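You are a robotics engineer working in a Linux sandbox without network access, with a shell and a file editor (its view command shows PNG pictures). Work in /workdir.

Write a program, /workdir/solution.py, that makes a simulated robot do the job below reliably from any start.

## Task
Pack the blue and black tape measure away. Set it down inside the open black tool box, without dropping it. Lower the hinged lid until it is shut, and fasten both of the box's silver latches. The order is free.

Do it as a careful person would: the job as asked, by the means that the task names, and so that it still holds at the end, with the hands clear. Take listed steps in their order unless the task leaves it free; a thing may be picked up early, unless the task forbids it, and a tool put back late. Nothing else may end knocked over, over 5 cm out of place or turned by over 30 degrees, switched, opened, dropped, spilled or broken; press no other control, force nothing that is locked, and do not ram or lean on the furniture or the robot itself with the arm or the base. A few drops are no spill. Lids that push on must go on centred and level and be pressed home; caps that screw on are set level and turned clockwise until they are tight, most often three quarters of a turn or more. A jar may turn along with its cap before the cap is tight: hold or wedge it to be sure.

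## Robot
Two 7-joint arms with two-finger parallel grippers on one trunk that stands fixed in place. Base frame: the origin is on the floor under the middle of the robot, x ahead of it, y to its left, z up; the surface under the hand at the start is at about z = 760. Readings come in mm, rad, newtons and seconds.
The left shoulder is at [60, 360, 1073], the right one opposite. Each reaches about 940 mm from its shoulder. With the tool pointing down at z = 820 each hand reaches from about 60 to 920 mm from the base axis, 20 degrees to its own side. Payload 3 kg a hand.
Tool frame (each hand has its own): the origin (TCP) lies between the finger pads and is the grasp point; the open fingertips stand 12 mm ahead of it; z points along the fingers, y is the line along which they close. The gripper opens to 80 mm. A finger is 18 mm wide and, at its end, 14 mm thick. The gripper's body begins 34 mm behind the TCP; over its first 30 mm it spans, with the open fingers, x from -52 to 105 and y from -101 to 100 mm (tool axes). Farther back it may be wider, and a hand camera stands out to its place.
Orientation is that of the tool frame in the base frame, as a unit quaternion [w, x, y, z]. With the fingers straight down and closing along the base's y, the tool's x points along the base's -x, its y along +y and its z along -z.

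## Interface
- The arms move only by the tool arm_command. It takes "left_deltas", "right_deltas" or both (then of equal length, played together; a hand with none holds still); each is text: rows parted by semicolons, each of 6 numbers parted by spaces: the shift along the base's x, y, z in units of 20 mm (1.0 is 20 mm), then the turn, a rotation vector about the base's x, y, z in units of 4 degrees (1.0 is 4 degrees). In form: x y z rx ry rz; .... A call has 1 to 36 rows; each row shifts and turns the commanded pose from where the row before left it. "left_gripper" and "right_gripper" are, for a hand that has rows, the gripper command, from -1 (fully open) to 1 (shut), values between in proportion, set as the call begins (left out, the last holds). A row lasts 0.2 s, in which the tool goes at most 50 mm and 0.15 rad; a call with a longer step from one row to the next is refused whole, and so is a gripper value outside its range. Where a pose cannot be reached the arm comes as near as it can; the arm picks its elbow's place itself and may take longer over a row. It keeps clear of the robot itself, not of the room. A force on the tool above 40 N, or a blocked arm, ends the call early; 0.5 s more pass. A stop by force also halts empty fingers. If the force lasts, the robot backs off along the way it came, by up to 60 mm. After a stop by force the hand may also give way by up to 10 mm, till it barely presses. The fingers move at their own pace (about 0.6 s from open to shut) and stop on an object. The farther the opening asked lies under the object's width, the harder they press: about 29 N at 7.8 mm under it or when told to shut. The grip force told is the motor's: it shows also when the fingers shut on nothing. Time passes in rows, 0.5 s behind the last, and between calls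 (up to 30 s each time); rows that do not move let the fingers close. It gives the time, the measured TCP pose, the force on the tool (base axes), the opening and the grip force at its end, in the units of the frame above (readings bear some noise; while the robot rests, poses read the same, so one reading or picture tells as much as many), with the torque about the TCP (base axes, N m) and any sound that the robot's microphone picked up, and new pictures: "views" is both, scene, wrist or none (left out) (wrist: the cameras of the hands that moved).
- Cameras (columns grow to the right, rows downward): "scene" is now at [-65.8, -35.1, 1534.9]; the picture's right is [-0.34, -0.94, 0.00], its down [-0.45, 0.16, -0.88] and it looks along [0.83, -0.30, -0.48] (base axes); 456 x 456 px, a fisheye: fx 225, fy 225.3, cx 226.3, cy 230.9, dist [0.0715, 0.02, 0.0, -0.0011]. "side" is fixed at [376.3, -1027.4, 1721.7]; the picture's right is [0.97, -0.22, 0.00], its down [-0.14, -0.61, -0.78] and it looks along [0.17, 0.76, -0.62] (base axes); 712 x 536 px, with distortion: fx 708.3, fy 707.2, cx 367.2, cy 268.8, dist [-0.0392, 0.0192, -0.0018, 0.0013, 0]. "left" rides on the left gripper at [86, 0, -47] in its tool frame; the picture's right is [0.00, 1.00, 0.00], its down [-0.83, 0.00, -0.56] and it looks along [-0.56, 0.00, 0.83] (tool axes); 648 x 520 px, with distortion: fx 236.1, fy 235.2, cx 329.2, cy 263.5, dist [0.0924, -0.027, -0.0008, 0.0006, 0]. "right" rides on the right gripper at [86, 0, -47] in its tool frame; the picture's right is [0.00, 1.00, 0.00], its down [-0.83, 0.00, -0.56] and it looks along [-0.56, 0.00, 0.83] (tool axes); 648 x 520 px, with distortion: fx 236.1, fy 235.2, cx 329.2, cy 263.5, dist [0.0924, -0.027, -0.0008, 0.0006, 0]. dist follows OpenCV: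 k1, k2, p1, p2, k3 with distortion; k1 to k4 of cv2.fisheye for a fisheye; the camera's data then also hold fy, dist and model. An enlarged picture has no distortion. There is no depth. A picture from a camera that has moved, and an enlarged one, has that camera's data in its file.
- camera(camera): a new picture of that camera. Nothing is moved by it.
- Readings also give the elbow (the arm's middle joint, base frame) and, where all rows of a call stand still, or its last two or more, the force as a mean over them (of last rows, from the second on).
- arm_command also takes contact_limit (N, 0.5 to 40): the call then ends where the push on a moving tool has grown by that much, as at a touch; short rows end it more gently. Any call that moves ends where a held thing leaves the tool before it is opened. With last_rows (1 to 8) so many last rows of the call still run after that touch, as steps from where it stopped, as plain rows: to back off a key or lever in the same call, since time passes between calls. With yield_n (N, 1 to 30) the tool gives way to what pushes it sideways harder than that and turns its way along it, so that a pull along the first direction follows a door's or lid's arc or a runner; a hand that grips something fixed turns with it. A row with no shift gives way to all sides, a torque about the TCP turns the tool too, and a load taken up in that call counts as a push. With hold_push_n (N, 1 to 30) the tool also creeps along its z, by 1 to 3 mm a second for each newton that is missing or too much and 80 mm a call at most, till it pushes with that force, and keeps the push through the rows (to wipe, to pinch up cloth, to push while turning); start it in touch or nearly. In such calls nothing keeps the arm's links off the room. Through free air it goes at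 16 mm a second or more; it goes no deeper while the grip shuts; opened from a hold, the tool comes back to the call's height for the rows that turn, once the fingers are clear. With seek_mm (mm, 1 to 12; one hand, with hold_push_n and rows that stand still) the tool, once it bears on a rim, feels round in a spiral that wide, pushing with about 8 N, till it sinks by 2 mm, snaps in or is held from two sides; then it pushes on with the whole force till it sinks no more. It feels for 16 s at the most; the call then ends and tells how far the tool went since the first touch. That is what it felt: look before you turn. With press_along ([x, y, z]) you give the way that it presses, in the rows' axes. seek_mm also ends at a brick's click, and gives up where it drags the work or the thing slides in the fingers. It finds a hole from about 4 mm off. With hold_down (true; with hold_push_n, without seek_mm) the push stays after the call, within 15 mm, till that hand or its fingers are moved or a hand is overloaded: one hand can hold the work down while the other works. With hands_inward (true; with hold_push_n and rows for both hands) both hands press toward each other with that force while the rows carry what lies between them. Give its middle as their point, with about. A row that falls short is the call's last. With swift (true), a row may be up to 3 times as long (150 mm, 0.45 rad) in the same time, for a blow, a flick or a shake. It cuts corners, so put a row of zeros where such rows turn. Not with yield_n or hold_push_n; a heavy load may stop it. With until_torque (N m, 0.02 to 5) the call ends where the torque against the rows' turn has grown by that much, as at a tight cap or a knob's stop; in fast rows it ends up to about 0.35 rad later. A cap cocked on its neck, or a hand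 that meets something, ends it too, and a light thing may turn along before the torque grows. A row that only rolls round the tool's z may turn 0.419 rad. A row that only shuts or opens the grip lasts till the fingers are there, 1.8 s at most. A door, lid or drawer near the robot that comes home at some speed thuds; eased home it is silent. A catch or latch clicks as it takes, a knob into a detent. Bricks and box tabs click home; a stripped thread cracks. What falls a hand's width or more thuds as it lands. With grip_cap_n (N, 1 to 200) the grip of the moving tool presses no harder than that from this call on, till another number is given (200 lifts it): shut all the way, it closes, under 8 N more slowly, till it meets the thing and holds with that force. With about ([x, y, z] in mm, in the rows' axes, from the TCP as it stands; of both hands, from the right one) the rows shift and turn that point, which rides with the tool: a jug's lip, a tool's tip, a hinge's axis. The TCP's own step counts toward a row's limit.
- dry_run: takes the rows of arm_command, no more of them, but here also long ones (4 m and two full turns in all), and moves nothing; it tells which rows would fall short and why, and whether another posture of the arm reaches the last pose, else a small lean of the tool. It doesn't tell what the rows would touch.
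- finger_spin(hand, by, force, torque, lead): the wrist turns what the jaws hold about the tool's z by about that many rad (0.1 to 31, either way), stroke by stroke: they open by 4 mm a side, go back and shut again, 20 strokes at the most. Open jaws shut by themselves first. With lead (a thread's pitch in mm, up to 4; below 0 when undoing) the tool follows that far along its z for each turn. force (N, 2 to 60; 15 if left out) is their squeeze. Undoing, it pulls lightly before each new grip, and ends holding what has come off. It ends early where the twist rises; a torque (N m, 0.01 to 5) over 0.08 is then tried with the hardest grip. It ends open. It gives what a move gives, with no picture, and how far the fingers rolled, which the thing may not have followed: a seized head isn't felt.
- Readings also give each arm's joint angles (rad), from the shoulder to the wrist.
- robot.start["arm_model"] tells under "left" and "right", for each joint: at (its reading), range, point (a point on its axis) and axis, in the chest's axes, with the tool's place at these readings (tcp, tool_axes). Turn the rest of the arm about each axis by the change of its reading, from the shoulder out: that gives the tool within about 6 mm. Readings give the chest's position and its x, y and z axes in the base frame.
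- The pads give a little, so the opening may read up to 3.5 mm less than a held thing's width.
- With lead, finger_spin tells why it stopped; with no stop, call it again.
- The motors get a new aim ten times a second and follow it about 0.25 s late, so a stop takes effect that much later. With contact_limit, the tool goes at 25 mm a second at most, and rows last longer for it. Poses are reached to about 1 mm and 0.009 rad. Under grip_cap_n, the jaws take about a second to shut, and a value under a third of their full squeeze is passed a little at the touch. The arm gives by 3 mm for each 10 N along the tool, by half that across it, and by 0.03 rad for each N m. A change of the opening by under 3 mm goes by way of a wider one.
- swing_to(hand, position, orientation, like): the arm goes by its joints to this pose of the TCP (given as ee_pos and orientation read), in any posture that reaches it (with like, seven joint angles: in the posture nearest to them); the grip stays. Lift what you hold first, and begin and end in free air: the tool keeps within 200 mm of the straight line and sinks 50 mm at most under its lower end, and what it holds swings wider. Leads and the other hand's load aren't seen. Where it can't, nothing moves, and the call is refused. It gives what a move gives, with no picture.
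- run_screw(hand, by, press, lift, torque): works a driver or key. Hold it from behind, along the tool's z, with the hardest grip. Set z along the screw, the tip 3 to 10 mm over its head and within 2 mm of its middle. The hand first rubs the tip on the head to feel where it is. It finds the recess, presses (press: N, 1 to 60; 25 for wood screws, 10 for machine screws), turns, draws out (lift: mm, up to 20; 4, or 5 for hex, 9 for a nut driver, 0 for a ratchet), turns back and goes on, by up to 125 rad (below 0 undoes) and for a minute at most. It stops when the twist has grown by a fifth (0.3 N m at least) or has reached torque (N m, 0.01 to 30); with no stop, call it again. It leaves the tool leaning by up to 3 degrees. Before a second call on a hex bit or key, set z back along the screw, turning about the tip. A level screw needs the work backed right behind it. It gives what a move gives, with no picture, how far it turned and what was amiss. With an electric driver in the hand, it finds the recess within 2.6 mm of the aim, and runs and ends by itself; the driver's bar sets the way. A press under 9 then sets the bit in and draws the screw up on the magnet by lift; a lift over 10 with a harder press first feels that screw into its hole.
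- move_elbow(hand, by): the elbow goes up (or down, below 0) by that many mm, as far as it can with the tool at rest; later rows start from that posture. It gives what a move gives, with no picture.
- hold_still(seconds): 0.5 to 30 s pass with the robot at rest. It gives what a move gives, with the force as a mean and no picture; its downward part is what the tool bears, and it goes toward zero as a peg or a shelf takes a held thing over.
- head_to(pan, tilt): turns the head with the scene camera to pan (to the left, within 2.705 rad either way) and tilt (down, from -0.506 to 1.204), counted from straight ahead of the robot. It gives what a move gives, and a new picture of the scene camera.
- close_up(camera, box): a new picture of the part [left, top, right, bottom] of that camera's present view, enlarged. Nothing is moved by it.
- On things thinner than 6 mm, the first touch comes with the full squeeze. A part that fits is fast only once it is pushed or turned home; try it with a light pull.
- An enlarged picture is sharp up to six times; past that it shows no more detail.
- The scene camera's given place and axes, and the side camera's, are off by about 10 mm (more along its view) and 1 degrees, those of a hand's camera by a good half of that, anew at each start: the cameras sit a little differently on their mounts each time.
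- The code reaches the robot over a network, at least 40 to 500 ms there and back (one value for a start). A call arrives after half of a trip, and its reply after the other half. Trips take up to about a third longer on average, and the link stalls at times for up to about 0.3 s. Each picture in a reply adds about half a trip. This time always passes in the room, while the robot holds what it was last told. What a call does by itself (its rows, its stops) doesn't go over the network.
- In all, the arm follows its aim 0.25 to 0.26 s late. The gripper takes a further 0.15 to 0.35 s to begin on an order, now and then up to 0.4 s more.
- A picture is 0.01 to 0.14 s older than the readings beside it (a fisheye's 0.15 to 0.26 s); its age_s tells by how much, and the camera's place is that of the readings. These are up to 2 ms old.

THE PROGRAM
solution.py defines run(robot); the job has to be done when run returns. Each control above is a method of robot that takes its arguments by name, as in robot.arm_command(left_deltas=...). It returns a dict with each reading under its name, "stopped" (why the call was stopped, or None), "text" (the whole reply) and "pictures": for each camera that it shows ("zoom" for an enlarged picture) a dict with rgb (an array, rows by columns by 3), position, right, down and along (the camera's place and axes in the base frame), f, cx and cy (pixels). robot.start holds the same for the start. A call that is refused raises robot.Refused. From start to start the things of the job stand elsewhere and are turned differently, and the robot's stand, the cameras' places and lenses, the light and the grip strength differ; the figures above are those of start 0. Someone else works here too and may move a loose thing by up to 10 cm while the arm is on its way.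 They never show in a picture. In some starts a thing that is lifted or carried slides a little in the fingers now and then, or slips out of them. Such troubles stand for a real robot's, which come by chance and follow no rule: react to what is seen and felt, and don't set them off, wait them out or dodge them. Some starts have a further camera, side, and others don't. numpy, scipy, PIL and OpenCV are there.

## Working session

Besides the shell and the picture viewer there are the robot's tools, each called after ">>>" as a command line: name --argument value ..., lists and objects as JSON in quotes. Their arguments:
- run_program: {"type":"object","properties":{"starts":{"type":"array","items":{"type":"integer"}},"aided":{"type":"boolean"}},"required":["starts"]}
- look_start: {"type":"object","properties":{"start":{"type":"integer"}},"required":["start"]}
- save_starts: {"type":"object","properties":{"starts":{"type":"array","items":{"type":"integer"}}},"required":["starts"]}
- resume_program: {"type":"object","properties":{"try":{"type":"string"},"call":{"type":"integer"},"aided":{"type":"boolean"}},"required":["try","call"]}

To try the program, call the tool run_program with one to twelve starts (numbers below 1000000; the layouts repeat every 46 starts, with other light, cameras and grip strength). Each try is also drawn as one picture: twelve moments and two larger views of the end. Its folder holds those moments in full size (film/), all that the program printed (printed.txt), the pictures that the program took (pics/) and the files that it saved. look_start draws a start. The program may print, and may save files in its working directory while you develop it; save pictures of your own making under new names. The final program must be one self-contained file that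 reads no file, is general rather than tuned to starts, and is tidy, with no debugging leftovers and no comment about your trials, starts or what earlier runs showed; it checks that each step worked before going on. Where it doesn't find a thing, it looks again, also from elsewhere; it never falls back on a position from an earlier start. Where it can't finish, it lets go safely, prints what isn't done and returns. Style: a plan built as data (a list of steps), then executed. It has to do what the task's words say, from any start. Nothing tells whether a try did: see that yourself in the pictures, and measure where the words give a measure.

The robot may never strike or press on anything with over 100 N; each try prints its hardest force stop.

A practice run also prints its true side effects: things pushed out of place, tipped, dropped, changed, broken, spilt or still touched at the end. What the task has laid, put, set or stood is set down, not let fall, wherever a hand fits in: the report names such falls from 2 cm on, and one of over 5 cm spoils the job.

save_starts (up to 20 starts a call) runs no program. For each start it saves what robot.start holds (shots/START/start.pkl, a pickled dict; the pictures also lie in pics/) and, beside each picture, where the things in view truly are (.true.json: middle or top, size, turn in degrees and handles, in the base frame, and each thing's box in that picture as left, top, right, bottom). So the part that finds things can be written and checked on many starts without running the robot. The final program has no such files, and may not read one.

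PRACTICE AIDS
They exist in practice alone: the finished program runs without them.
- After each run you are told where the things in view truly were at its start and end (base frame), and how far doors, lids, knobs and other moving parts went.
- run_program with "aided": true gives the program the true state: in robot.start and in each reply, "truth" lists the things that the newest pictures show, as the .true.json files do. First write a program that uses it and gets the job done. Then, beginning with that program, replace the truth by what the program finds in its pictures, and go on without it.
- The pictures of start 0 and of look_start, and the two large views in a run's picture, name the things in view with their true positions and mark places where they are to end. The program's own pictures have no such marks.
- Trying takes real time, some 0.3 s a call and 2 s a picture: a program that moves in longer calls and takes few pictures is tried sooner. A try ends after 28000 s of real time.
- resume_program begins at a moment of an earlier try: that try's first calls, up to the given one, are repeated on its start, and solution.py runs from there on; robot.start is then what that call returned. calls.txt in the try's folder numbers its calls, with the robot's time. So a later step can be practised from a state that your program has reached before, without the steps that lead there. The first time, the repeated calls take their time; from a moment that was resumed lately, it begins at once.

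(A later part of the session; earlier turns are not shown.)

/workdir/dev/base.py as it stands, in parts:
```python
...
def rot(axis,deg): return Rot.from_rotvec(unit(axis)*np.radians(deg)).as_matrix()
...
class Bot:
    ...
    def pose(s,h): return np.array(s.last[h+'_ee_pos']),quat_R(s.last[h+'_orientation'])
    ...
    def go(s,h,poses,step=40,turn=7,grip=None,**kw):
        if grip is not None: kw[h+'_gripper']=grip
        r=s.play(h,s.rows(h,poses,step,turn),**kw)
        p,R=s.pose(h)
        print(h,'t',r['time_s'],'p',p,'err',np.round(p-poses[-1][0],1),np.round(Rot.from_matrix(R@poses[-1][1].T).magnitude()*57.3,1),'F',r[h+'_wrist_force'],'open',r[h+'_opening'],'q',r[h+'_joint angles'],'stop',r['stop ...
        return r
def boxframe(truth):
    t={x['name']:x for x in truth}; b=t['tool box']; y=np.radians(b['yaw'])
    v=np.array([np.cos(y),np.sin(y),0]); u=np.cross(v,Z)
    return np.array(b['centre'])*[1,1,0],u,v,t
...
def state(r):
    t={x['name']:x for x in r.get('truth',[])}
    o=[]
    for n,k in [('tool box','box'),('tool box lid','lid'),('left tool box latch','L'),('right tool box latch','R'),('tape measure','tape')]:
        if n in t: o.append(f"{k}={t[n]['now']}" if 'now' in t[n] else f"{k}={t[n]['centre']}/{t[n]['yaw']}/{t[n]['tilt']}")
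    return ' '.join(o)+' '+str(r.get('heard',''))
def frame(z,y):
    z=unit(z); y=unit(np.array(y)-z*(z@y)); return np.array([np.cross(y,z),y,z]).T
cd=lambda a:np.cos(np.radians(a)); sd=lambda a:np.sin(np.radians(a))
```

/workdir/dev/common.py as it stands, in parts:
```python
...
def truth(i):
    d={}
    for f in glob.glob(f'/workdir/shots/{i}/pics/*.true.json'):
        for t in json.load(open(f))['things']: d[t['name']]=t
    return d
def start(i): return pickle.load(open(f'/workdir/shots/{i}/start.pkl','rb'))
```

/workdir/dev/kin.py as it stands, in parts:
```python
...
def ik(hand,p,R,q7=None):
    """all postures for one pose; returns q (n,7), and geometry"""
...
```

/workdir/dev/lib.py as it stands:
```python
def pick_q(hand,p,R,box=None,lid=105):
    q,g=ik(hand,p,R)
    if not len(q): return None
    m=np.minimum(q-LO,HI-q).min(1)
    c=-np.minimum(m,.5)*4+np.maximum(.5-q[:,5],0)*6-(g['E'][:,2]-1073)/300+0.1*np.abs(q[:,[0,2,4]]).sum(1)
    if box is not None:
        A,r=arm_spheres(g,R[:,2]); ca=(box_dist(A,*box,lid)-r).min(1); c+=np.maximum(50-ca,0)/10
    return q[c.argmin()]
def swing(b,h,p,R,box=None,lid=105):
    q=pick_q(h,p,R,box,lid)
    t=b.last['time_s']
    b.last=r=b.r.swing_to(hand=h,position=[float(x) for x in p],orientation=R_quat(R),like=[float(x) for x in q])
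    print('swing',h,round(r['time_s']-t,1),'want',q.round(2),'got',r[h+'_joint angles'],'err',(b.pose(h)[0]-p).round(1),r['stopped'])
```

View /workdir/dev/out/a.png

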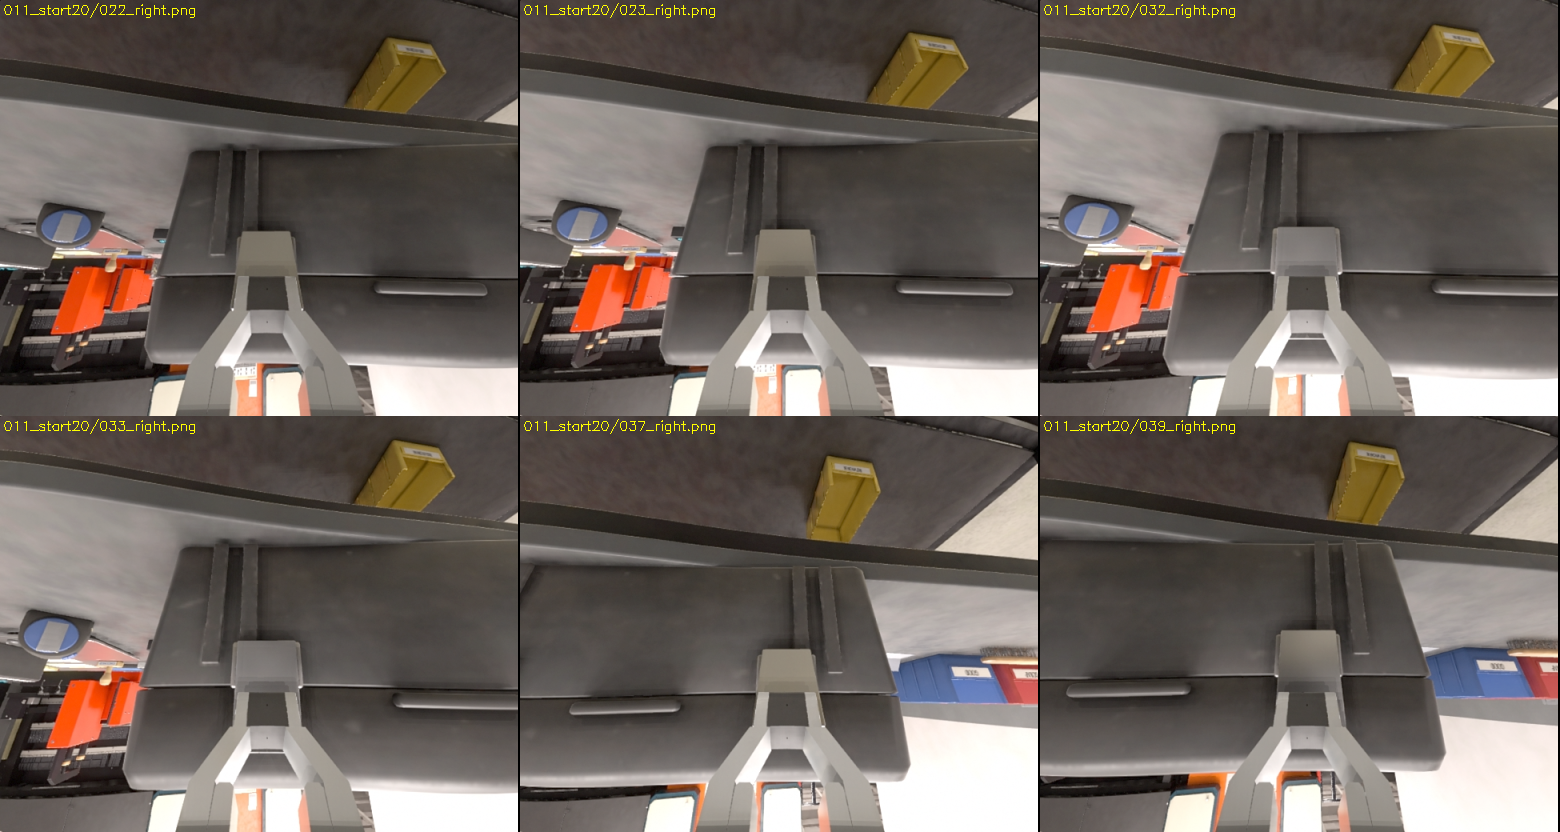

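```bash
cd /workdir; ls; ls dev runs; cat dev/base.py; cat dev/lib.py
```

```text
dev
pics
runs
shots
solution.py
start0
dev:
base.py
cam.py
common.py
f1.py
f2.py
kin.py
lib.py
mk.sh
mont.py
out

runs:
002_start1
005_start0
006_start0
007_start3
008_start0
009_start20
010_start20
011_start20
012_start21
import numpy as np, cv2, pickle
from scipy.spatial.transform import Rotation as Rot
def quat_R(q): return Rot.from_quat([q[1],q[2],q[3],q[0]]).as_matrix()
def R_quat(R):
    x,y,z,w=Rot.from_matrix(R).as_quat(); return [float(w),float(x),float(y),float(z)]
def unit(v):
    v=np.asarray(v,float); return v/np.linalg.norm(v)
def rot(axis,deg): return Rot.from_rotvec(unit(axis)*np.radians(deg)).as_matrix()
DOWN=np.diag([-1.,1,-1])
Z=np.array([0,0,1.])
class Bot:
    def __init__(s,robot): s.r=robot; s.last=robot.start
    def pose(s,h): return np.array(s.last[h+'_ee_pos']),quat_R(s.last[h+'_orientation'])
    def rows(s,h,poses,step=40,turn=7):
        p,R=s.pose(h); out=[]
        for p2,R2 in poses:
            d=np.array(p2)-p; w=Rot.from_matrix(R2@R.T).as_rotvec(degrees=True)
            n=int(max(1,np.ceil(np.linalg.norm(d)/step),np.ceil(np.linalg.norm(w)/turn)))
            out+=[np.r_[d/20/n,w/4/n]]*n; p,R=np.array(p2),R2
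        return out
    def play(s,h,rows,**kw):
        for i in range(0,len(rows),36):
            t=';'.join(' '.join('%.4f'%x for x in r) for r in rows[i:i+36])
            s.last=s.r.arm_command(**{h+'_deltas':t},**kw)
            if s.last['stopped']: break
        return s.last
    def go(s,h,poses,step=40,turn=7,grip=None,**kw):
        if grip is not None: kw[h+'_gripper']=grip
        r=s.play(h,s.rows(h,poses,step,turn),**kw)
        p,R=s.pose(h)
        print(h,'t',r['time_s'],'p',p,'err',np.round(p-poses[-1][0],1),np.round(Rot.from_matrix(R@poses[-1][1].T).magnitude()*57.3,1),'F',r[h+'_wrist_force'],'open',r[h+'_opening'],'q',r[h+'_joint angles'],'stop',r['stopped'],r.get('sound'))
        return r
def boxframe(truth):
    t={x['name']:x for x in truth}; b=t['tool box']; y=np.radians(b['yaw'])
    v=np.array([np.cos(y),np.sin(y),0]); u=np.cross(v,Z)
    return np.array(b['centre'])*[1,1,0],u,v,t
def lookpose(cam,target,up=Z):
    a=unit(np.array(target)-cam); r=unit(np.cross(up,a)); d=np.cross(a,r)
    C=np.array([r,d,a]).T; T=np.array([[0,1,0],[-.8268,0,-.5625],[-.5625,0,.8268]]).T
    R=C@T.T
    return cam-R@[86,0,-47],R
def state(r):
    t={x['name']:x for x in r.get('truth',[])}
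    o=[]
    for n,k in [('tool box','box'),('tool box lid','lid'),('left tool box latch','L'),('right tool box latch','R'),('tape measure','tape')]:
        if n in t: o.append(f"{k}={t[n]['now']}" if 'now' in t[n] else f"{k}={t[n]['centre']}/{t[n]['yaw']}/{t[n]['tilt']}")
    return ' '.join(o)+' '+str(r.get('heard',''))
def frame(z,y):
    z=unit(z); y=unit(np.array(y)-z*(z@y)); return np.array([np.cross(y,z),y,z]).T
cd=lambda a:np.cos(np.radians(a)); sd=lambda a:np.sin(np.radians(a))
def pick_q(hand,p,R,box=None,lid=105):
    q,g=ik(hand,p,R)
    if not len(q): return None
    m=np.minimum(q-LO,HI-q).min(1)
    c=-np.minimum(m,.5)*4+np.maximum(.5-q[:,5],0)*6-(g['E'][:,2]-1073)/300+0.1*np.abs(q[:,[0,2,4]]).sum(1)
    if box is not None:
        A,r=arm_spheres(g,R[:,2]); ca=(box_dist(A,*box,lid)-r).min(1); c+=np.maximum(50-ca,0)/10
    return q[c.argmin()]
def swing(b,h,p,R,box=None,lid=105):
    q=pick_q(h,p,R,box,lid)
    t=b.last['time_s']
    b.last=r=b.r.swing_to(hand=h,position=[float(x) for x in p],orientation=R_quat(R),like=[float(x) for x in q])
    print('swing',h,round(r['time_s']-t,1),'want',q.round(2),'got',r[h+'_joint angles'],'err',(b.pose(h)[0]-p).round(1),r['stopped'])
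```

```bash
cd /workdir; cat dev/kin.py; cat dev/common.py; cat dev/cam.py; cat dev/mk.sh; cat dev/mont.py
```

```text
import numpy as np
from base import *
LO=np.array([-2.862,-1.728,-2.862,0.105,-2.862,-0.576,-3.648]);HI=np.array([2.862,1.728,2.862,3.037,2.862,3.124,2.077])
M=np.diag([1,-1,1.])
S=np.array([60,-360,1073.])
def dot(a,b): return (a*b).sum(-1)
def nrm(a): return a/np.linalg.norm(a,axis=-1,keepdims=True)
def ang(a,b,n): return np.arctan2(dot(np.cross(a,b),n),dot(a,b))
def ik(hand,p,R,q7=None):
    """all postures for one pose; returns q (n,7), and geometry"""
    p=np.asarray(p,float)
    if hand=='left': p=M@p; R=M@R@M
    if q7 is None: q7=np.linspace(LO[6],HI[6],200)
    q7=np.r_[q7,q7]; sg=np.repeat([1,-1],len(q7)//2)[:,None]
    z=R[:,2]; c,s=np.cos(q7)[:,None],np.sin(q7)[:,None]
    x6=-R[:,0]*c+R[:,1]*s; a6=R[:,1]*c+R[:,0]*s
    W=p-207*z-88*x6
    L=np.linalg.norm(W-S,axis=1); d=(W-S)/L[:,None]
    l1,l2=np.hypot(316,82.5),np.hypot(384,82.5); b1,b2=np.arctan2(82.5,316),np.arctan2(82.5,384)
    with np.errstate(invalid='ignore'):
        bend=np.arccos((L*L-l1*l1-l2*l2)/(2*l1*l2)); q4=bend+b1+b2
        dl=np.arccos((L*L+l2*l2-l1*l1)/(2*L*l2))+b2
        e1=nrm(d-a6*dot(d,a6)[:,None]); e2=np.cross(a6,e1)
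        ca=(np.cos(dl)/dot(d,e1))[:,None]; a5=e1*ca+sg*e2*np.sqrt(1-ca*ca)
    a4=nrm(np.cross(d,a5))
    a3=a5*np.cos(q4)[:,None]-np.cross(a4,a5)*np.sin(q4)[:,None]
    E=S+316*a3+82.5*np.cross(a4,a3)
    q6=ang(a5,z+0*a5,a6); q6=np.where(q6<-1.5,q6+2*np.pi,q6)
    q5=ang(a4,a6,a5)
    out=[]
    for f in (1,-1):
        q1=np.arctan2(f*a3[:,1],f*a3[:,0]); q2=f*np.arccos(np.clip(a3[:,2],-1,1))
        a2=np.stack([-np.sin(q1),np.cos(q1),0*q1],1); q3=ang(a2,a4,a3)
        out.append(np.stack([q1,q2,q3,q4,q5,q6,q7],1))
    q=np.where((np.abs(out[0][:,0])+np.abs(out[0][:,2])<np.abs(out[1][:,0])+np.abs(out[1][:,2]))[:,None],out[0],out[1])
    ok=np.all((q>LO+.05)&(q<HI-.05),1)
    g=dict(W=W,E=E,a5=a5,a6=a6,a4=a4,a3=a3,x6=x6)
    g={k:(x[ok]@M if hand=='left' else x[ok]) for k,x in g.items()}
    g['L']=L[ok]
    return q[ok],g
def arm_spheres(g,z):
    W,a5,a6,E,a4,x6=g['W'],g['a5'],g['a6'],g['E'],g['a4'],g['x6']
    P=[];r=[]
    for al,sd_,rad in [(0,0,52),(0,40,52),(0,80,52),(60,92,36),(110,85,36),(160,62,42),(220,5,56),(280,0,58),(330,0,58)]:
        P.append(W-al*a5+sd_*a6); r.append(rad)
    for k in (-45,0,45): P.append(E+k*a4); r.append(60)
    P.append(W+44*x6); r.append(50)
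    P.append(W+88*x6-20*z); r.append(48)
    return np.stack(P,1),np.array(r,float)
def hand_spheres(hand,opening):
    s=[]
    for y in np.linspace(-84,84,8): s+=[(0,y,-52,18),(0,y*.95,-75,26),(0,y*.9,-98,30)]
    for y in (-6,6):
        for zz in (-53,-69): s.append((-41,y,zz,12))
    s+=[(92,0,-56,17),(70,0,-69,7),(50,0,-81,7),(0,0,-135,45),(0,0,-170,45)]
    k=-1 if hand=='right' else 1
    s+=[(0,k*50,-132,26),(0,k*72,-128,18),(0,-k*85,-115,14)]
    for k in (-1,1):
        o=opening/2
        s+=[(x,k*(o+7),zz,7) for x in (-2,2) for zz in (5,-2)]+[(0,k*(o+14),-14,10),(0,k*(o+18),-26,10)]
    return np.array(s,float)
def sdf_box(P,c,h,Rm=None):
    d=P-c
    if Rm is not None: d=d@Rm
    d=np.abs(d)-h
    return np.linalg.norm(np.maximum(d,0),axis=-1)+np.minimum(d.max(-1),0)
def box_dist(P,C,u,v,lid,walls=True,with_lid=True):
    """distance of points to tool box"""
    Q=np.stack([(P-C)@u,(P-C)@v,P[...,2]],-1)
    o=sdf_box(Q,np.array([0,0,821.5]),np.array([104,200,61.5]))
    i=sdf_box(Q,np.array([0,0,967]),np.array([100,196,200]))
    d=np.maximum(o,-i)
    if with_lid:
        Rl=np.array([[cd(lid),0,sd(lid)],[0,1,0],[-sd(lid),0,cd(lid)]])
        Ql=(Q-[-106,0,884])@Rl.T
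        dl=sdf_box(Ql,np.array([106,0,27.5]),np.array([98,194,21.5]))-6
        dh=sdf_box(Ql,np.array([106,0,70]),np.array([10,85,15]))
        d=np.minimum(d,np.minimum(dl,dh))
    return np.minimum(d,P[...,2]-760)
if __name__=='__main__':
    from common import *
    for i in (0,6):
        s=start(i)
        for h in ('left','right'):
            q0=np.array(s[h+'_joint angles']); q,g=ik(h,s[h+'_ee_pos'],quat_R(s[h+'_orientation']),np.array([q0[6]]))
            print(q0,s[h+'_elbow']); print(q.round(3),g['E'].round(),g['a6'].round(2))
    q,g=ik('right',[757.7, -252.1, 1118.5],quat_R([0.07, -0.554, 0.828, 0.048]),np.array([-1.073])); print(q.round(3),g['E'],[0.009, 0.44, 0.14, 1.368, 0.094, 1.255, -1.073])
    q,g=ik('right',[630.9, -127.0, 1069.5],quat_R([0.382, 0.016, 0.924, -0.01]),np.array([.815])); print(q.round(3),g['E'],[-1.236, -0.333, 1.588, 2.337, -0.312, 0.093, 0.815])
import json,pickle,glob,numpy as np,cv2,os
def truth(i):
    d={}
    for f in glob.glob(f'/workdir/shots/{i}/pics/*.true.json'):
        for t in json.load(open(f))['things']: d[t['name']]=t
    return d
def start(i): return pickle.load(open(f'/workdir/shots/{i}/start.pkl','rb'))
import numpy as np, cv2
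def project(pic,P):
    d=np.asarray(P,float)-pic['position']
    x,y,z=d@np.asarray(pic['right']),d@np.asarray(pic['down']),d@np.asarray(pic['along'])
    k=pic.get('dist'); 
    if pic.get('model')=='fisheye':
        r=np.hypot(x,y)+1e-9; t=np.arctan2(r,z); t2=t*t
        s=t*(1+t2*(k[0]+t2*(k[1]+t2*(k[2]+t2*k[3]))))/r; a,b=x*s,y*s; ok=t<1.3
    else:
        ok=z>1; z=np.where(ok,z,1); a,b=x/z,y/z; r2=a*a+b*b
        if k is not None:
            ok&=r2<3.2; g=1+r2*(k[0]+r2*(k[1]+r2*k[4]))
            a,b=a*g+2*k[2]*a*b+k[3]*(r2+2*a*a),b*g+k[2]*(r2+2*b*b)+2*k[3]*a*b
    uv=np.stack([pic['f']*a+pic['cx'],pic.get('fy',pic['f'])*b+pic['cy']],-1)
    return np.where(ok[...,None],uv,-1e4)
def ortho(pic,z,x0,x1,y0,y1,res):
    X,Y=np.meshgrid(np.arange(x1,x0,-res),np.arange(y1,y0,-res),indexing='ij')
    uv=project(pic,np.stack([X,Y,X*0+z],-1)).astype(np.float32)
    return cv2.remap(pic['rgb'],uv[...,0],uv[...,1],cv2.INTER_LINEAR)
mk () 
{ 
    ( cat dev/base.py;
    sed '/^from base/d; /^if __name__/,$d' dev/kin.py;
    cat dev/lib.py;
    cat ) > solution.py
}
import sys,cv2,numpy as np,os
out=sys.argv[1]; cols=int(sys.argv[2]); w=int(sys.argv[3]); g=float(os.environ.get('G',1))
ims=[]
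for f in sys.argv[4:]:
    im=cv2.imread(f); 
    im=(255*(im/255.)**g).astype(np.uint8)
    h=int(w*.8); s=min(w/im.shape[1],h/im.shape[0]); im=cv2.resize(im,None,fx=s,fy=s,interpolation=cv2.INTER_AREA if s<1 else cv2.INTER_CUBIC)
    c=np.zeros((h,w,3),np.uint8); c[:im.shape[0],:im.shape[1]]=im[:h,:w]
    cv2.putText(c,'/'.join(f.split('/')[-3::2])[-28:],(3,14),0,.45,(0,255,255),1); ims.append(c)
while len(ims)%cols: ims.append(ims[0]*0)
cv2.imwrite(out,np.vstack([np.hstack(ims[i:i+cols]) for i in range(0,len(ims),cols)]))
```

View /workdir/start0/pics/000_side.png

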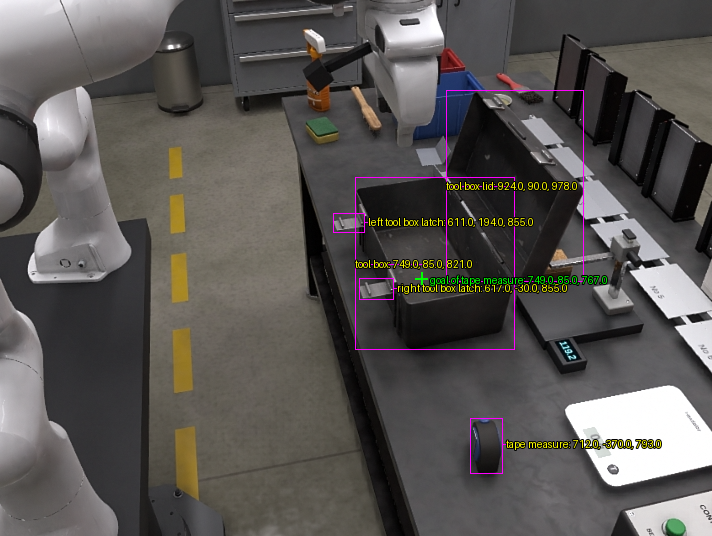

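```bash
cd /workdir; python3 - <<'E'
import sys; sys.path.insert(0,'dev')
from common import *
for i in range(46):
    t=truth(i); s=start(i)
    b=t['tool box']; tp=t.get('tape measure')
    print(i,'A' if b['yaw']>0 else 'F',np.round(b['centre'][:2]),round(b['yaw'],1),'tape',None if tp is None else (np.round(tp['centre'][:2]),round(tp['yaw'])), 'gauge', [ (n,np.round(x['centre'][:2]).tolist()) for n,x in t.items() if 'gauge' in n and 'centre' in x][:1])
print(truth(21).keys())
for k,x in truth(21).items(): print(k,{a:b for a,b in x.items() if a not in('name','box')})
E
ls shots/21/pics
```

```text
0 F [749.  85.] -88.0 tape (array([ 712., -370.]), 82) gauge []
1 A [677.  40.] 81.0 tape (array([ 719., -470.]), 123) gauge []
2 F [778. 229.] -98.0 tape (array([720., -38.]), -14) gauge []
3 A [703.  10.] 88.0 tape (array([ 769., -256.]), 41) gauge []
4 F [692. 156.] -81.0 tape (array([ 655., -432.]), -98) gauge []
5 F [714.  65.] -92.0 tape (array([ 862., -316.]), 55) gauge []
6 F [ 686. -143.] -71.0 tape (array([ 712., -553.]), -135) gauge []
7 A [604.   0.] 92.0 tape (array([ 570., -366.]), -71) gauge []
8 F [761. 118.] -93.0 tape (array([ 645., -423.]), -49) gauge []
9 F [750.  50.] -90.0 tape (array([ 666., -458.]), 16) gauge []
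10 A [685. 157.] 103.0 tape (array([ 812., -381.]), -99) gauge []
11 F [700.   0.] -90.0 tape (array([ 733., -367.]), 144) gauge []
12 A [736. 198.] 80.0 tape (array([ 674., -281.]), -26) gauge []
13 F [684.  64.] -72.0 tape (array([ 612., -266.]), -140) gauge []
14 A [696. 233.] 98.0 tape (array([ 751., -374.]), -18) gauge []
15 A [705. 173.] 88.0 tape (array([ 690., -278.]), -117) gauge []
16 F [690. 114.] -100.0 tape (array([ 605., -148.]), -159) gauge []
17 F [740.  19.] -91.0 tape (array([ 860., -278.]), 143) gauge []
18 A [742.  37.] 83.0 tape (array([ 630., -309.]), 123) gauge []
19 F [706.  93.] -86.0 tape (array([ 741., -340.]), 104) gauge []
20 F [614. 155.] -82.0 tape (array([ 753., -268.]), 59) gauge []
21 A [753. 239.] 91.0 tape (array([ 745., -411.]), 77) gauge []
22 F [781.  43.] -93.0 tape (array([ 716., -293.]), 123) gauge []
23 A [711. 110.] 89.0 tape (array([ 720., -348.]), -124) gauge []
24 F [768. 151.] -78.0 tape (array([ 778., -145.]), -101) gauge []
25 F [803. 289.] -95.0 tape (array([ 739., -137.]), 180) gauge []
26 A [674. 229.] 103.0 tape (array([ 677., -560.]), 175) gauge []
27 A [681. 156.] 85.0 tape (array([ 687., -174.]), 78) gauge []
28 A [737. 204.] 90.0 tape (array([ 783., -402.]), -15) gauge []
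29 A [678. -50.] 97.0 tape (array([ 615., -447.]), 87) gauge []
30 A [718. 235.] 94.0 tape (array([ 725., -493.]), 89) gauge []
31 A [661.  52.] 97.0 tape (array([ 807., -422.]), -74) gauge []
32 F [725. 178.] -103.0 tape (array([ 778., -197.]), -122) gauge []
33 A [681. 103.] 81.0 tape (array([ 819., -374.]), -174) gauge []
34 F [700.  50.] -90.0 tape (array([ 661., -205.]), -123) gauge []
35 F [650.  -3.] -89.0 tape (array([ 741., -254.]), -15) gauge []
36 F [657. 191.] -92.0 tape (array([ 734., -443.]), -74) gauge []
37 F [790.  52.] -93.0 tape (array([ 757., -268.]), 53) gauge []
38 A [726. -45.] 80.0 tape (array([ 741., -437.]), 41) gauge []
39 F [726.  -3.] -103.0 tape (array([ 852., -258.]), -175) gauge []
40 A [706. 204.] 93.0 tape (array([ 763., -287.]), 72) gauge []
41 A [698.  97.] 69.0 tape (array([ 766., -246.]), -89) gauge []
42 F [777.  37.] -95.0 tape (array([ 851., -325.]), -128) gauge []
43 F [718.  35.] -81.0 tape (array([ 783., -263.]), 152) gauge []
44 A [ 682. -136.] 76.0 tape (array([ 738., -496.]), 174) gauge []
45 F [705. -37.] -95.0 tape (array([ 819., -395.]), -107) gauge []
dict_keys(['tape measure', 'tool box', 'tool box lid', 'left tool box latch', 'right tool box latch'])
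tape measure {'centre': [745.0, -411.0, 793.0], 'size': [72.0, 32.0, 67.0], 'yaw': 77.0, 'tilt': 1, 'foot_top_z': [760.0, 827.0]}
tool box {'centre': [753.0, 239.0, 821.0], 'size': [400.0, 208.0, 123.0], 'yaw': 91.0, 'tilt': 0, 'foot_top_z': [760.0, 883.0]}
tool box lid {'centre': [578.0, 236.0, 978.0], 'handles': [[586.0, 236.0, 1089.0]], 'moves': 'turns', 'axis': [0.02, -1.0, 0.0], 'pivot': [647.0, 237.0, 884.0], 'now': 105.0, 'shut_open': [0.0, 105.0]}
left tool box latch {'centre': [890.0, 129.0, 855.0], 'handles': [[916.0, 130.0, 853.0]], 'moves': 'turns', 'axis': [-0.02, 1.0, 0.0], 'pivot': [867.0, 129.0, 861.0], 'now': 90.0, 'shut_open': [0.0, 90.0]}
right tool box latch {'centre': [886.0, 353.0, 855.0], 'handles': [[912.0, 354.0, 853.0]], 'moves': 'turns', 'axis': [-0.02, 1.0, 0.0], 'pivot': [863.0, 353.0, 861.0], 'now': 90.0, 'shut_open': [0.0, 90.0]}
000_left.json
000_left.png
000_left.true.json
000_right.json
000_right.png
000_right.true.json
000_scene.json
000_scene.png
000_scene.true.json
000_side.json
000_side.png
000_side.true.json
```

```bash
cd /workdir; . dev/mk.sh; mk <<'E'
def run(robot):
    b=Bot(robot); C,u,v,t=boxframe(robot.start['truth']); h='right'
    def wp(C,u,v,th,tilt,z):
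        y=u*cd(th)+v*sd(th); n=np.cross(Z,y)
        return C-198*v+20*u+Z*z, frame(-Z*cd(tilt)+n*sd(tilt),-y)
    p,R=wp(C,u,v,35,20,930)
    for s in (1,-1):
        RR=R@np.diag([s,s,1]); q,g=ik(h,p,RR); print(s,RR[:,0].round(2),len(q),q[:,6].min() if len(q) else None,q[:,6].max() if len(q) else None)
    swing(b,h,p+Z*40,R) if pick_q(h,p+Z*40,R) is not None else swing(b,h,p,R)
    b.go(h,[(p,R)])
    b.go(h,[wp(C,u,v,35,20,874)],contact_limit=8,views='scene'); print(state(b.last))
    b.go(h,[wp(C,u,v,12,20,874)],turn=3,views='scene'); print(state(b.last),b.last[h+'_ft_torque'])
    C1=np.array([C[0]-20,C[1]-170,0]); N=8
    for k in range(1,N+1):
        ps=[]
        for f in np.linspace(k-1,k,5)[1:]/N:
            Q=rot(Z,-120*f); ps.append(wp(C+(C1-C)*f,Q@u,Q@v,10,20*max(0,1-2*f),874))
        b.go(h,ps,step=10,turn=3,views='scene'); print('   want',(C+(C1-C)*f).round(),91-120*f,state(b.last),b.last[h+'_ft_torque'])
    b.go(h,[wp(C1,Q@u,Q@v,35,0,874),wp(C1,Q@u,Q@v,35,0,960)],views='scene'); print(state(b.last))
E
```

```text
(no output)
```

>>> run_program --starts '[21]' --aided true

```text
start 21: the program crashed; ended at 0 s after 0 calls; force stops 0; side effects: none; picture: runs/013_start21/film.png
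truly, at the start (base frame, mm): tape measure middle [745.0, -411.0, 793.0], turned 77.0 degrees; tool box middle [753.0, 239.0, 821.0], turned 91.0 degrees; tool box lid middle [578.0, 236.0, 978.0], turned to 105.0 degrees (shut 0.0, open 105.0); left tool box latch middle [890.0, 129.0, 855.0], turned to 90.0 degrees (shut 0.0, open 90.0); right tool box latch middle [886.0, 353.0, 855.0], turned to 90.0 degrees (shut 0.0, open 90.0)
truly, at the end (base frame, mm): tape measure middle [745.0, -411.0, 793.0], turned 77.0 degrees; tool box middle [753.0, 239.0, 821.0], turned 91.0 degrees; tool box lid middle [578.0, 236.0, 978.0], turned to 105.0 degrees (shut 0.0, open 105.0); left tool box latch middle [890.0, 129.0, 855.0], turned to 90.0 degrees (shut 0.0, open 90.0); right tool box latch middle [886.0, 353.0, 855.0], turned to 90.0 degrees (shut 0.0, open 90.0)
truly, parts that move: tool box lid turns from 0 (shut) to 105 (open) degrees: 105 at the start, 105 to 105 on the way, 105 at the end; left tool box latch turns from 0 (shut) to 90 (open) degrees: 90 at the start, 90 to 90 on the way, 90 at the end; right tool box latch turns from 0 (shut) to 90 (open) degrees: 90 at the start, 90 to 90 on the way, 90 at the end
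1 [ 0.55 -0.76 -0.34] 0 None None
-1 [-0.55  0.76  0.34] 0 None None
Traceback (most recent call last):
  File "solution.py", line 150, in run
    swing(b,h,p+Z*40,R) if pick_q(h,p+Z*40,R) is not None else swing(b,h,p,R)
                                                               ~~~~~^^^^^^^^^
  File "solution.py", line 140, in swing
    b.last=r=b.r.swing_to(hand=h,position=[float(x) for x in p],orientation=R_quat(R),like=[float(x) for x in q])
                                                                                                              ^
TypeError: 'NoneType' object is not iterable
```

```bash
cd /workdir; . dev/mk.sh; mk <<'E'
def run(robot):
    b=Bot(robot); C,u,v,t=boxframe(robot.start['truth']); h='right'
    def pp(C,u,v,z,tilt=20): return C-198*v+Z*z, frame(-Z*cd(tilt)+u*sd(tilt),v)
    p,R=pp(C,u,v,930)
    swing(b,h,p,R)
    b.go(h,[pp(C,u,v,872)],contact_limit=8)
    b.go(h,[pp(C,u,v,872)],grip=1)
    C=C-170*v
    b.go(h,[pp(C,u,v,872)],step=20,views='scene'); print(state(b.last),b.last[h+'_ft_torque'])
    for a in (10,20,30,40):
        Q=rot(Z,-a)
        b.go(h,[pp(C,Q@u,Q@v,872)],step=10,turn=3,views='scene'); print(a,state(b.last),b.last[h+'_ft_torque'])
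    p,R=b.pose(h)
    b.go(h,[(p,R)],grip=-1)
    b.go(h,[(p+Z*70,R)],views='scene')
    C,u,v,t=boxframe(b.last['truth']); print(state(b.last))
    def wp(C,u,v,th,z):
        y=u*cd(th)+v*sd(th)
        return C-198*v+10*u+Z*z, frame(-Z,-y)
    b.go(h,[wp(C,u,v,35,940)])
    b.go(h,[wp(C,u,v,35,874)],contact_limit=8)
    b.go(h,[wp(C,u,v,12,874)],turn=3,views='scene'); print(state(b.last),b.last[h+'_ft_torque'])
    C1=np.array([735,50,0]); N=6; y0=t['tool box']['yaw']; A=y0+30
    for k in range(1,N+1):
        ps=[]
        for f in np.linspace(k-1,k,5)[1:]/N:
            Q=rot(Z,-A*f); ps.append(wp(C+(C1-C)*f,Q@u,Q@v,10,874))
        b.go(h,ps,step=10,turn=3,views='scene'); print('   want',(C+(C1-C)*f).round(),y0-A*f,state(b.last),b.last[h+'_ft_torque'])
    b.go(h,[wp(C1,Q@u,Q@v,35,874),wp(C1,Q@u,Q@v,35,960)],views='scene'); print(state(b.last))
E
```

```text
(no output)
```

>>> run_program --starts '[21]' --aided true

```text
start 21: the program ran to its end; ended at 48 s after 25 calls; force stops 0; side effects: tool box was pushed out of place; channel was pushed out of place; picture: runs/014_start21/film.png
truly, at the start (base frame, mm): tape measure middle [745.0, -411.0, 793.0], turned 77.0 degrees; tool box middle [753.0, 239.0, 821.0], turned 91.0 degrees; tool box lid middle [578.0, 236.0, 978.0], turned to 105.0 degrees (shut 0.0, open 105.0); left tool box latch middle [890.0, 129.0, 855.0], turned to 90.0 degrees (shut 0.0, open 90.0); right tool box latch middle [886.0, 353.0, 855.0], turned to 90.0 degrees (shut 0.0, open 90.0)
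truly, at the end (base frame, mm): tape measure middle [745.0, -411.0, 793.0], turned 77.0 degrees; tool box middle [780.0, 340.0, 821.0], turned 137.0 degrees; tool box lid middle [661.0, 213.0, 978.0], turned to 105.0 degrees (shut 0.0, open 105.0); left tool box latch middle [954.0, 362.0, 855.0], turned to 90.0 degrees (shut 0.0, open 90.0); right tool box latch middle [791.0, 515.0, 855.0], turned to 90.0 degrees (shut 0.0, open 90.0); angle bracket middle [943.0, 172.0, 787.0], turned -116.0 degrees
truly, parts that move: tool box lid turns from 0 (shut) to 105 (open) degrees: 105 at the start, 94.6 to 105 on the way, 105 at the end; left tool box latch turns from 0 (shut) to 90 (open) degrees: 90 at the start, 90 to 90 on the way, 90 at the end; right tool box latch turns from 0 (shut) to 90 (open) degrees: 90 at the start, 90 to 90 on the way, 90 at the end; gauge slider slides from 0 (shut) to 98 (open) mm: 0 at the start, 0 to 0 on the way, 0 at the end
e
right t 20.5 p [690.1  -6.2 940.1] err [-77.6 -93.4  66.1] 95.6 F [-2.1, -2.2, 1.0] open 80.1 q [1.288, 1.7, -1.888, 1.237, 1.546, 1.782, 2.07] stop None None
right t 22.0 p [690.1  -6.2 940. ] err [-77.6 -93.4  66. ] 118.3 F [-2.2, -3.3, 1.7] open 80.1 q [1.286, 1.7, -1.888, 1.237, 1.546, 1.784, 2.07] stop None None
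box=[749.0, 328.0, 821.0]/137.0/0 lid=94.6 L=90.0 R=90.0 tape=[745.0, -411.0, 793.0]/77.0/1  [0.25, -0.18, 0.09]
right t 23.6 p [690.1  -6.2 940. ] err [ -7.4 -36.5  66. ] 144.0 F [-1.8, -2.4, 1.0] open 80.1 q [1.286, 1.7, -1.888, 1.236, 1.546, 1.784, 2.07] stop None None
   want [688. 228.   0.] 90.0 box=[749.0, 328.0, 821.0]/137.0/0 lid=94.6 L=90.0 R=90.0 tape=[745.0, -411.0, 793.0]/77.0/1  [0.22, -0.21, 0.09]
right t 25.2 p [689.8  -6.8 939.8] err [ 64.2 -14.5  65.8] 167.9 F [-2.5, -2.6, 1.3] open 80.1 q [1.281, 1.723, -1.92, 1.239, 1.578, 1.805, 2.068] stop None None
   want [697. 193.   0.] 66.0 box=[749.0, 328.0, 821.0]/137.0/0 lid=95.0 L=90.0 R=90.0 tape=[745.0, -411.0, 793.0]/77.0/1  [0.24, -0.17, 0.15]
right t 26.9 p [689.8  -6.8 939.8] err [123.8 -23.9  65.8] 168.3 F [-3.2, -1.9, 0.9] open 80.1 q [1.281, 1.723, -1.92, 1.239, 1.578, 1.805, 2.068] stop None None
   want [706. 157.   0.] 42.0 box=[749.0, 328.0, 821.0]/137.0/0 lid=95.0 L=90.0 R=90.0 tape=[745.0, -411.0, 793.0]/77.0/1  [0.24, -0.15, 0.11]
right t 40.7 p [528.3  53.4 874.6] err [-2.5  2.8  0.6] 0.3 F [0.7, -0.7, 0.1] open 80.1 q [1.799, 1.197, -1.344, 1.84, 1.253, 1.264, -0.438] stop None None
   want [716. 121.   0.] 18.0 box=[749.0, 328.0, 821.0]/137.0/0 lid=105.0 L=90.0 R=90.0 tape=[745.0, -411.0, 793.0]/77.0/1  [-0.01, -0.02, 0.0]
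right t 43.5 p [528.2  95.4 873.2] err [ 0.7 -1.  -0.8] 0.4 F [0.3, -0.1, 1.0] open 80.1 q [1.777, 1.258, -1.351, 1.716, 1.278, 1.314, 0.065] stop None None
   want [726.  86.   0.] -6.0 box=[749.0, 328.0, 821.0]/137.0/0 lid=105.0 L=90.0 R=90.0 tape=[745.0, -411.0, 793.0]/77.0/1  [-0.01, 0.01, -0.02]
right t 46.1 p [556.8 141.3 874.5] err [-1.7  1.   0.5] 1.1 F [-3.9, -1.7, 0.1] open 80.1 q [1.651, 1.316, -1.339, 1.48, 1.295, 1.354, 0.567] stop None None
   want [735.  50.   0.] -30.0 box=[780.0, 340.0, 821.0]/137.0/0 lid=104.1 L=90.0 R=90.0 tape=[745.0, -411.0, 793.0]/77.0/1  [0.24, -0.48, 0.36]
right t 48.1 p [559.4 139.6 960.4] err [ 0.9 -0.7  0.4] 1.0 F [-1.0, 0.3, -0.1] open 80.1 q [1.627, 1.21, -1.41, 1.41, 1.18, 1.492, 0.185] stop None None
box=[780.0, 340.0, 821.0]/137.0/0 lid=105.0 L=90.0 R=90.0 tape=[745.0, -411.0, 793.0]/77.0/1
```

```bash
cd /workdir; cut -c1-260 runs/014_start21/printed.txt | head -24
```

```text
swing right 2.5 want [ 0.54  0.82  0.    1.29 -0.26  0.74  0.7 ] got [0.518, 0.742, 0.031, 1.306, -0.234, 0.845, 0.681] err [-8.8 -9.7 40.3] stopped (right hand): the arm was blocked (forearm on something outside); the commanded pose is now the measured one
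right t 3.7 p [750.4  35.3 974.2] err [ -6.1  -5.7 102.2] 2.2 F [0.6, 0.3, 0.3] open 79.9 q [0.524, 0.738, 0.028, 1.312, -0.237, 0.812, 0.693] stop stopped in row 1 (right hand): the arm was blocked (forearm on something outside); the commanded pose is now the
right t 4.6 p [752.9  37.1 977. ] err [ -3.6  -3.9 105. ] 2.3 F [-1.4, 0.2, 0.2] open 0.0 q [0.525, 0.74, 0.024, 1.307, -0.241, 0.799, 0.7] stop stopped in row 2 (right hand): the arm was blocked (forearm on something outside); the commanded pose is now the me
right t 5.7 p [754.4  25.2 977.6] err [ -5.  154.1 105.6] 2.7 F [0.7, 0.3, 0.1] open 0.0 q [0.508, 0.712, 0.024, 1.365, -0.239, 0.749, 0.686] stop stopped in row 3 (right hand): the arm was blocked (forearm on something outside); the commanded pose is now the 
box=[728.0, 252.0, 821.0]/100.0/0 lid=105.0 L=90.0 R=90.0 tape=[745.0, -411.0, 793.0]/77.0/1  [-0.01, 0.0, 0.03]
right t 7.0 p [752.4   8.8 975.6] err [ 27.4 135.3 103.6] 7.8 F [-1.9, 18.3, -24.5] open 0.0 q [0.496, 0.674, 0.017, 1.438, -0.236, 0.703, 0.702] stop stopped in row 4 (right hand): the arm was blocked (forearm on something outside); the commanded pose is now 
10 box=[700.0, 258.0, 822.0]/108.0/0 lid=104.9 L=90.0 R=90.0 tape=[745.0, -411.0, 793.0]/77.0/1  [-1.29, -1.02, -0.36]
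right t 9.0 p [741.8  -7.2 968.9] err [ 50.3 111.   96.9] 14.4 F [-0.4, -0.1, -0.1] open 0.0 q [0.503, 0.628, -0.007, 1.532, -0.243, 0.658, 0.761] stop stopped in row 5 (right hand): the arm was blocked (forearm on something outside); the commanded pose is now
20 box=[687.0, 262.0, 821.0]/113.0/0 lid=105.0 L=90.0 R=90.0 tape=[745.0, -411.0, 793.0]/77.0/1  [-0.02, 0.01, -0.02]
right t 10.5 p [728.6 -20.2 964.8] err [68.6 83.9 92.8] 20.2 F [-0.5, 1.9, -11.3] open 0.0 q [0.531, 0.576, -0.049, 1.63, -0.267, 0.613, 0.862] stop stopped in row 5 (right hand): the arm was blocked (forearm on something outside); the commanded pose is now th
30 box=[676.0, 262.0, 825.0]/115.0/2 lid=105.0 L=90.0 R=90.0 tape=[745.0, -411.0, 793.0]/77.0/1  [-0.25, -0.5, 0.07]
right t 14.1 p [630.1 -83.5 870.4] err [-1.3  1.3 -1.6] 0.6 F [-0.1, -0.1, -0.9] open 0.0 q [0.738, 0.501, -0.255, 1.988, -0.37, 0.571, 1.496] stop None None
40 box=[678.0, 264.0, 821.0]/114.0/0 lid=105.0 L=90.0 R=90.0 tape=[745.0, -411.0, 793.0]/77.0/1  [-0.01, -0.01, -0.03]
right t 15.5 p [630.3 -83.8 870.8] err [ 0.2 -0.3  0.4] 0.4 F [0.0, -0.3, 0.0] open 80.1 q [0.738, 0.501, -0.257, 1.984, -0.367, 0.578, 1.499] stop None None
right t 16.5 p [629.9 -83.6 940.5] err [-0.2 -0.1  0.1] 0.2 F [-0.8, -0.1, -0.8] open 80.1 q [0.74, 0.37, -0.25, 1.979, -0.354, 0.707, 1.442] stop None None
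box=[678.0, 264.0, 821.0]/114.0/0 lid=105.0 L=90.0 R=90.0 tape=[745.0, -411.0, 793.0]/77.0/1 
right t 19.7 p [690.1  -6.1 940.1] err [-77.6 -93.3   0.1] 95.6 F [-1.8, -2.3, 1.2] open 80.1 q [1.288, 1.7, -1.89, 1.237, 1.546, 1.782, 2.072] stop None None
right t 20.5 p [690.1  -6.2 940.1] err [-77.6 -93.4  66.1] 95.6 F [-2.1, -2.2, 1.0] open 80.1 q [1.288, 1.7, -1.888, 1.237, 1.546, 1.782, 2.07] stop None None
right t 22.0 p [690.1  -6.2 940. ] err [-77.6 -93.4  66. ] 118.3 F [-2.2, -3.3, 1.7] open 80.1 q [1.286, 1.7, -1.888, 1.237, 1.546, 1.784, 2.07] stop None None
box=[749.0, 328.0, 821.0]/137.0/0 lid=94.6 L=90.0 R=90.0 tape=[745.0, -411.0, 793.0]/77.0/1  [0.25, -0.18, 0.09]
right t 23.6 p [690.1  -6.2 940. ] err [ -7.4 -36.5  66. ] 144.0 F [-1.8, -2.4, 1.0] open 80.1 q [1.286, 1.7, -1.888, 1.236, 1.546, 1.784, 2.07] stop None None
   want [688. 228.   0.] 90.0 box=[749.0, 328.0, 821.0]/137.0/0 lid=94.6 L=90.0 R=90.0 tape=[745.0, -411.0, 793.0]/77.0/1  [0.22, -0.21, 0.09]
right t 25.2 p [689.8  -6.8 939.8] err [ 64.2 -14.5  65.8] 167.9 F [-2.5, -2.6, 1.3] open 80.1 q [1.281, 1.723, -1.92, 1.239, 1.578, 1.805, 2.068] stop None None
   want [697. 193.   0.] 66.0 box=[749.0, 328.0, 821.0]/137.0/0 lid=95.0 L=90.0 R=90.0 tape=[745.0, -411.0, 793.0]/77.0/1  [0.24, -0.17, 0.15]
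```

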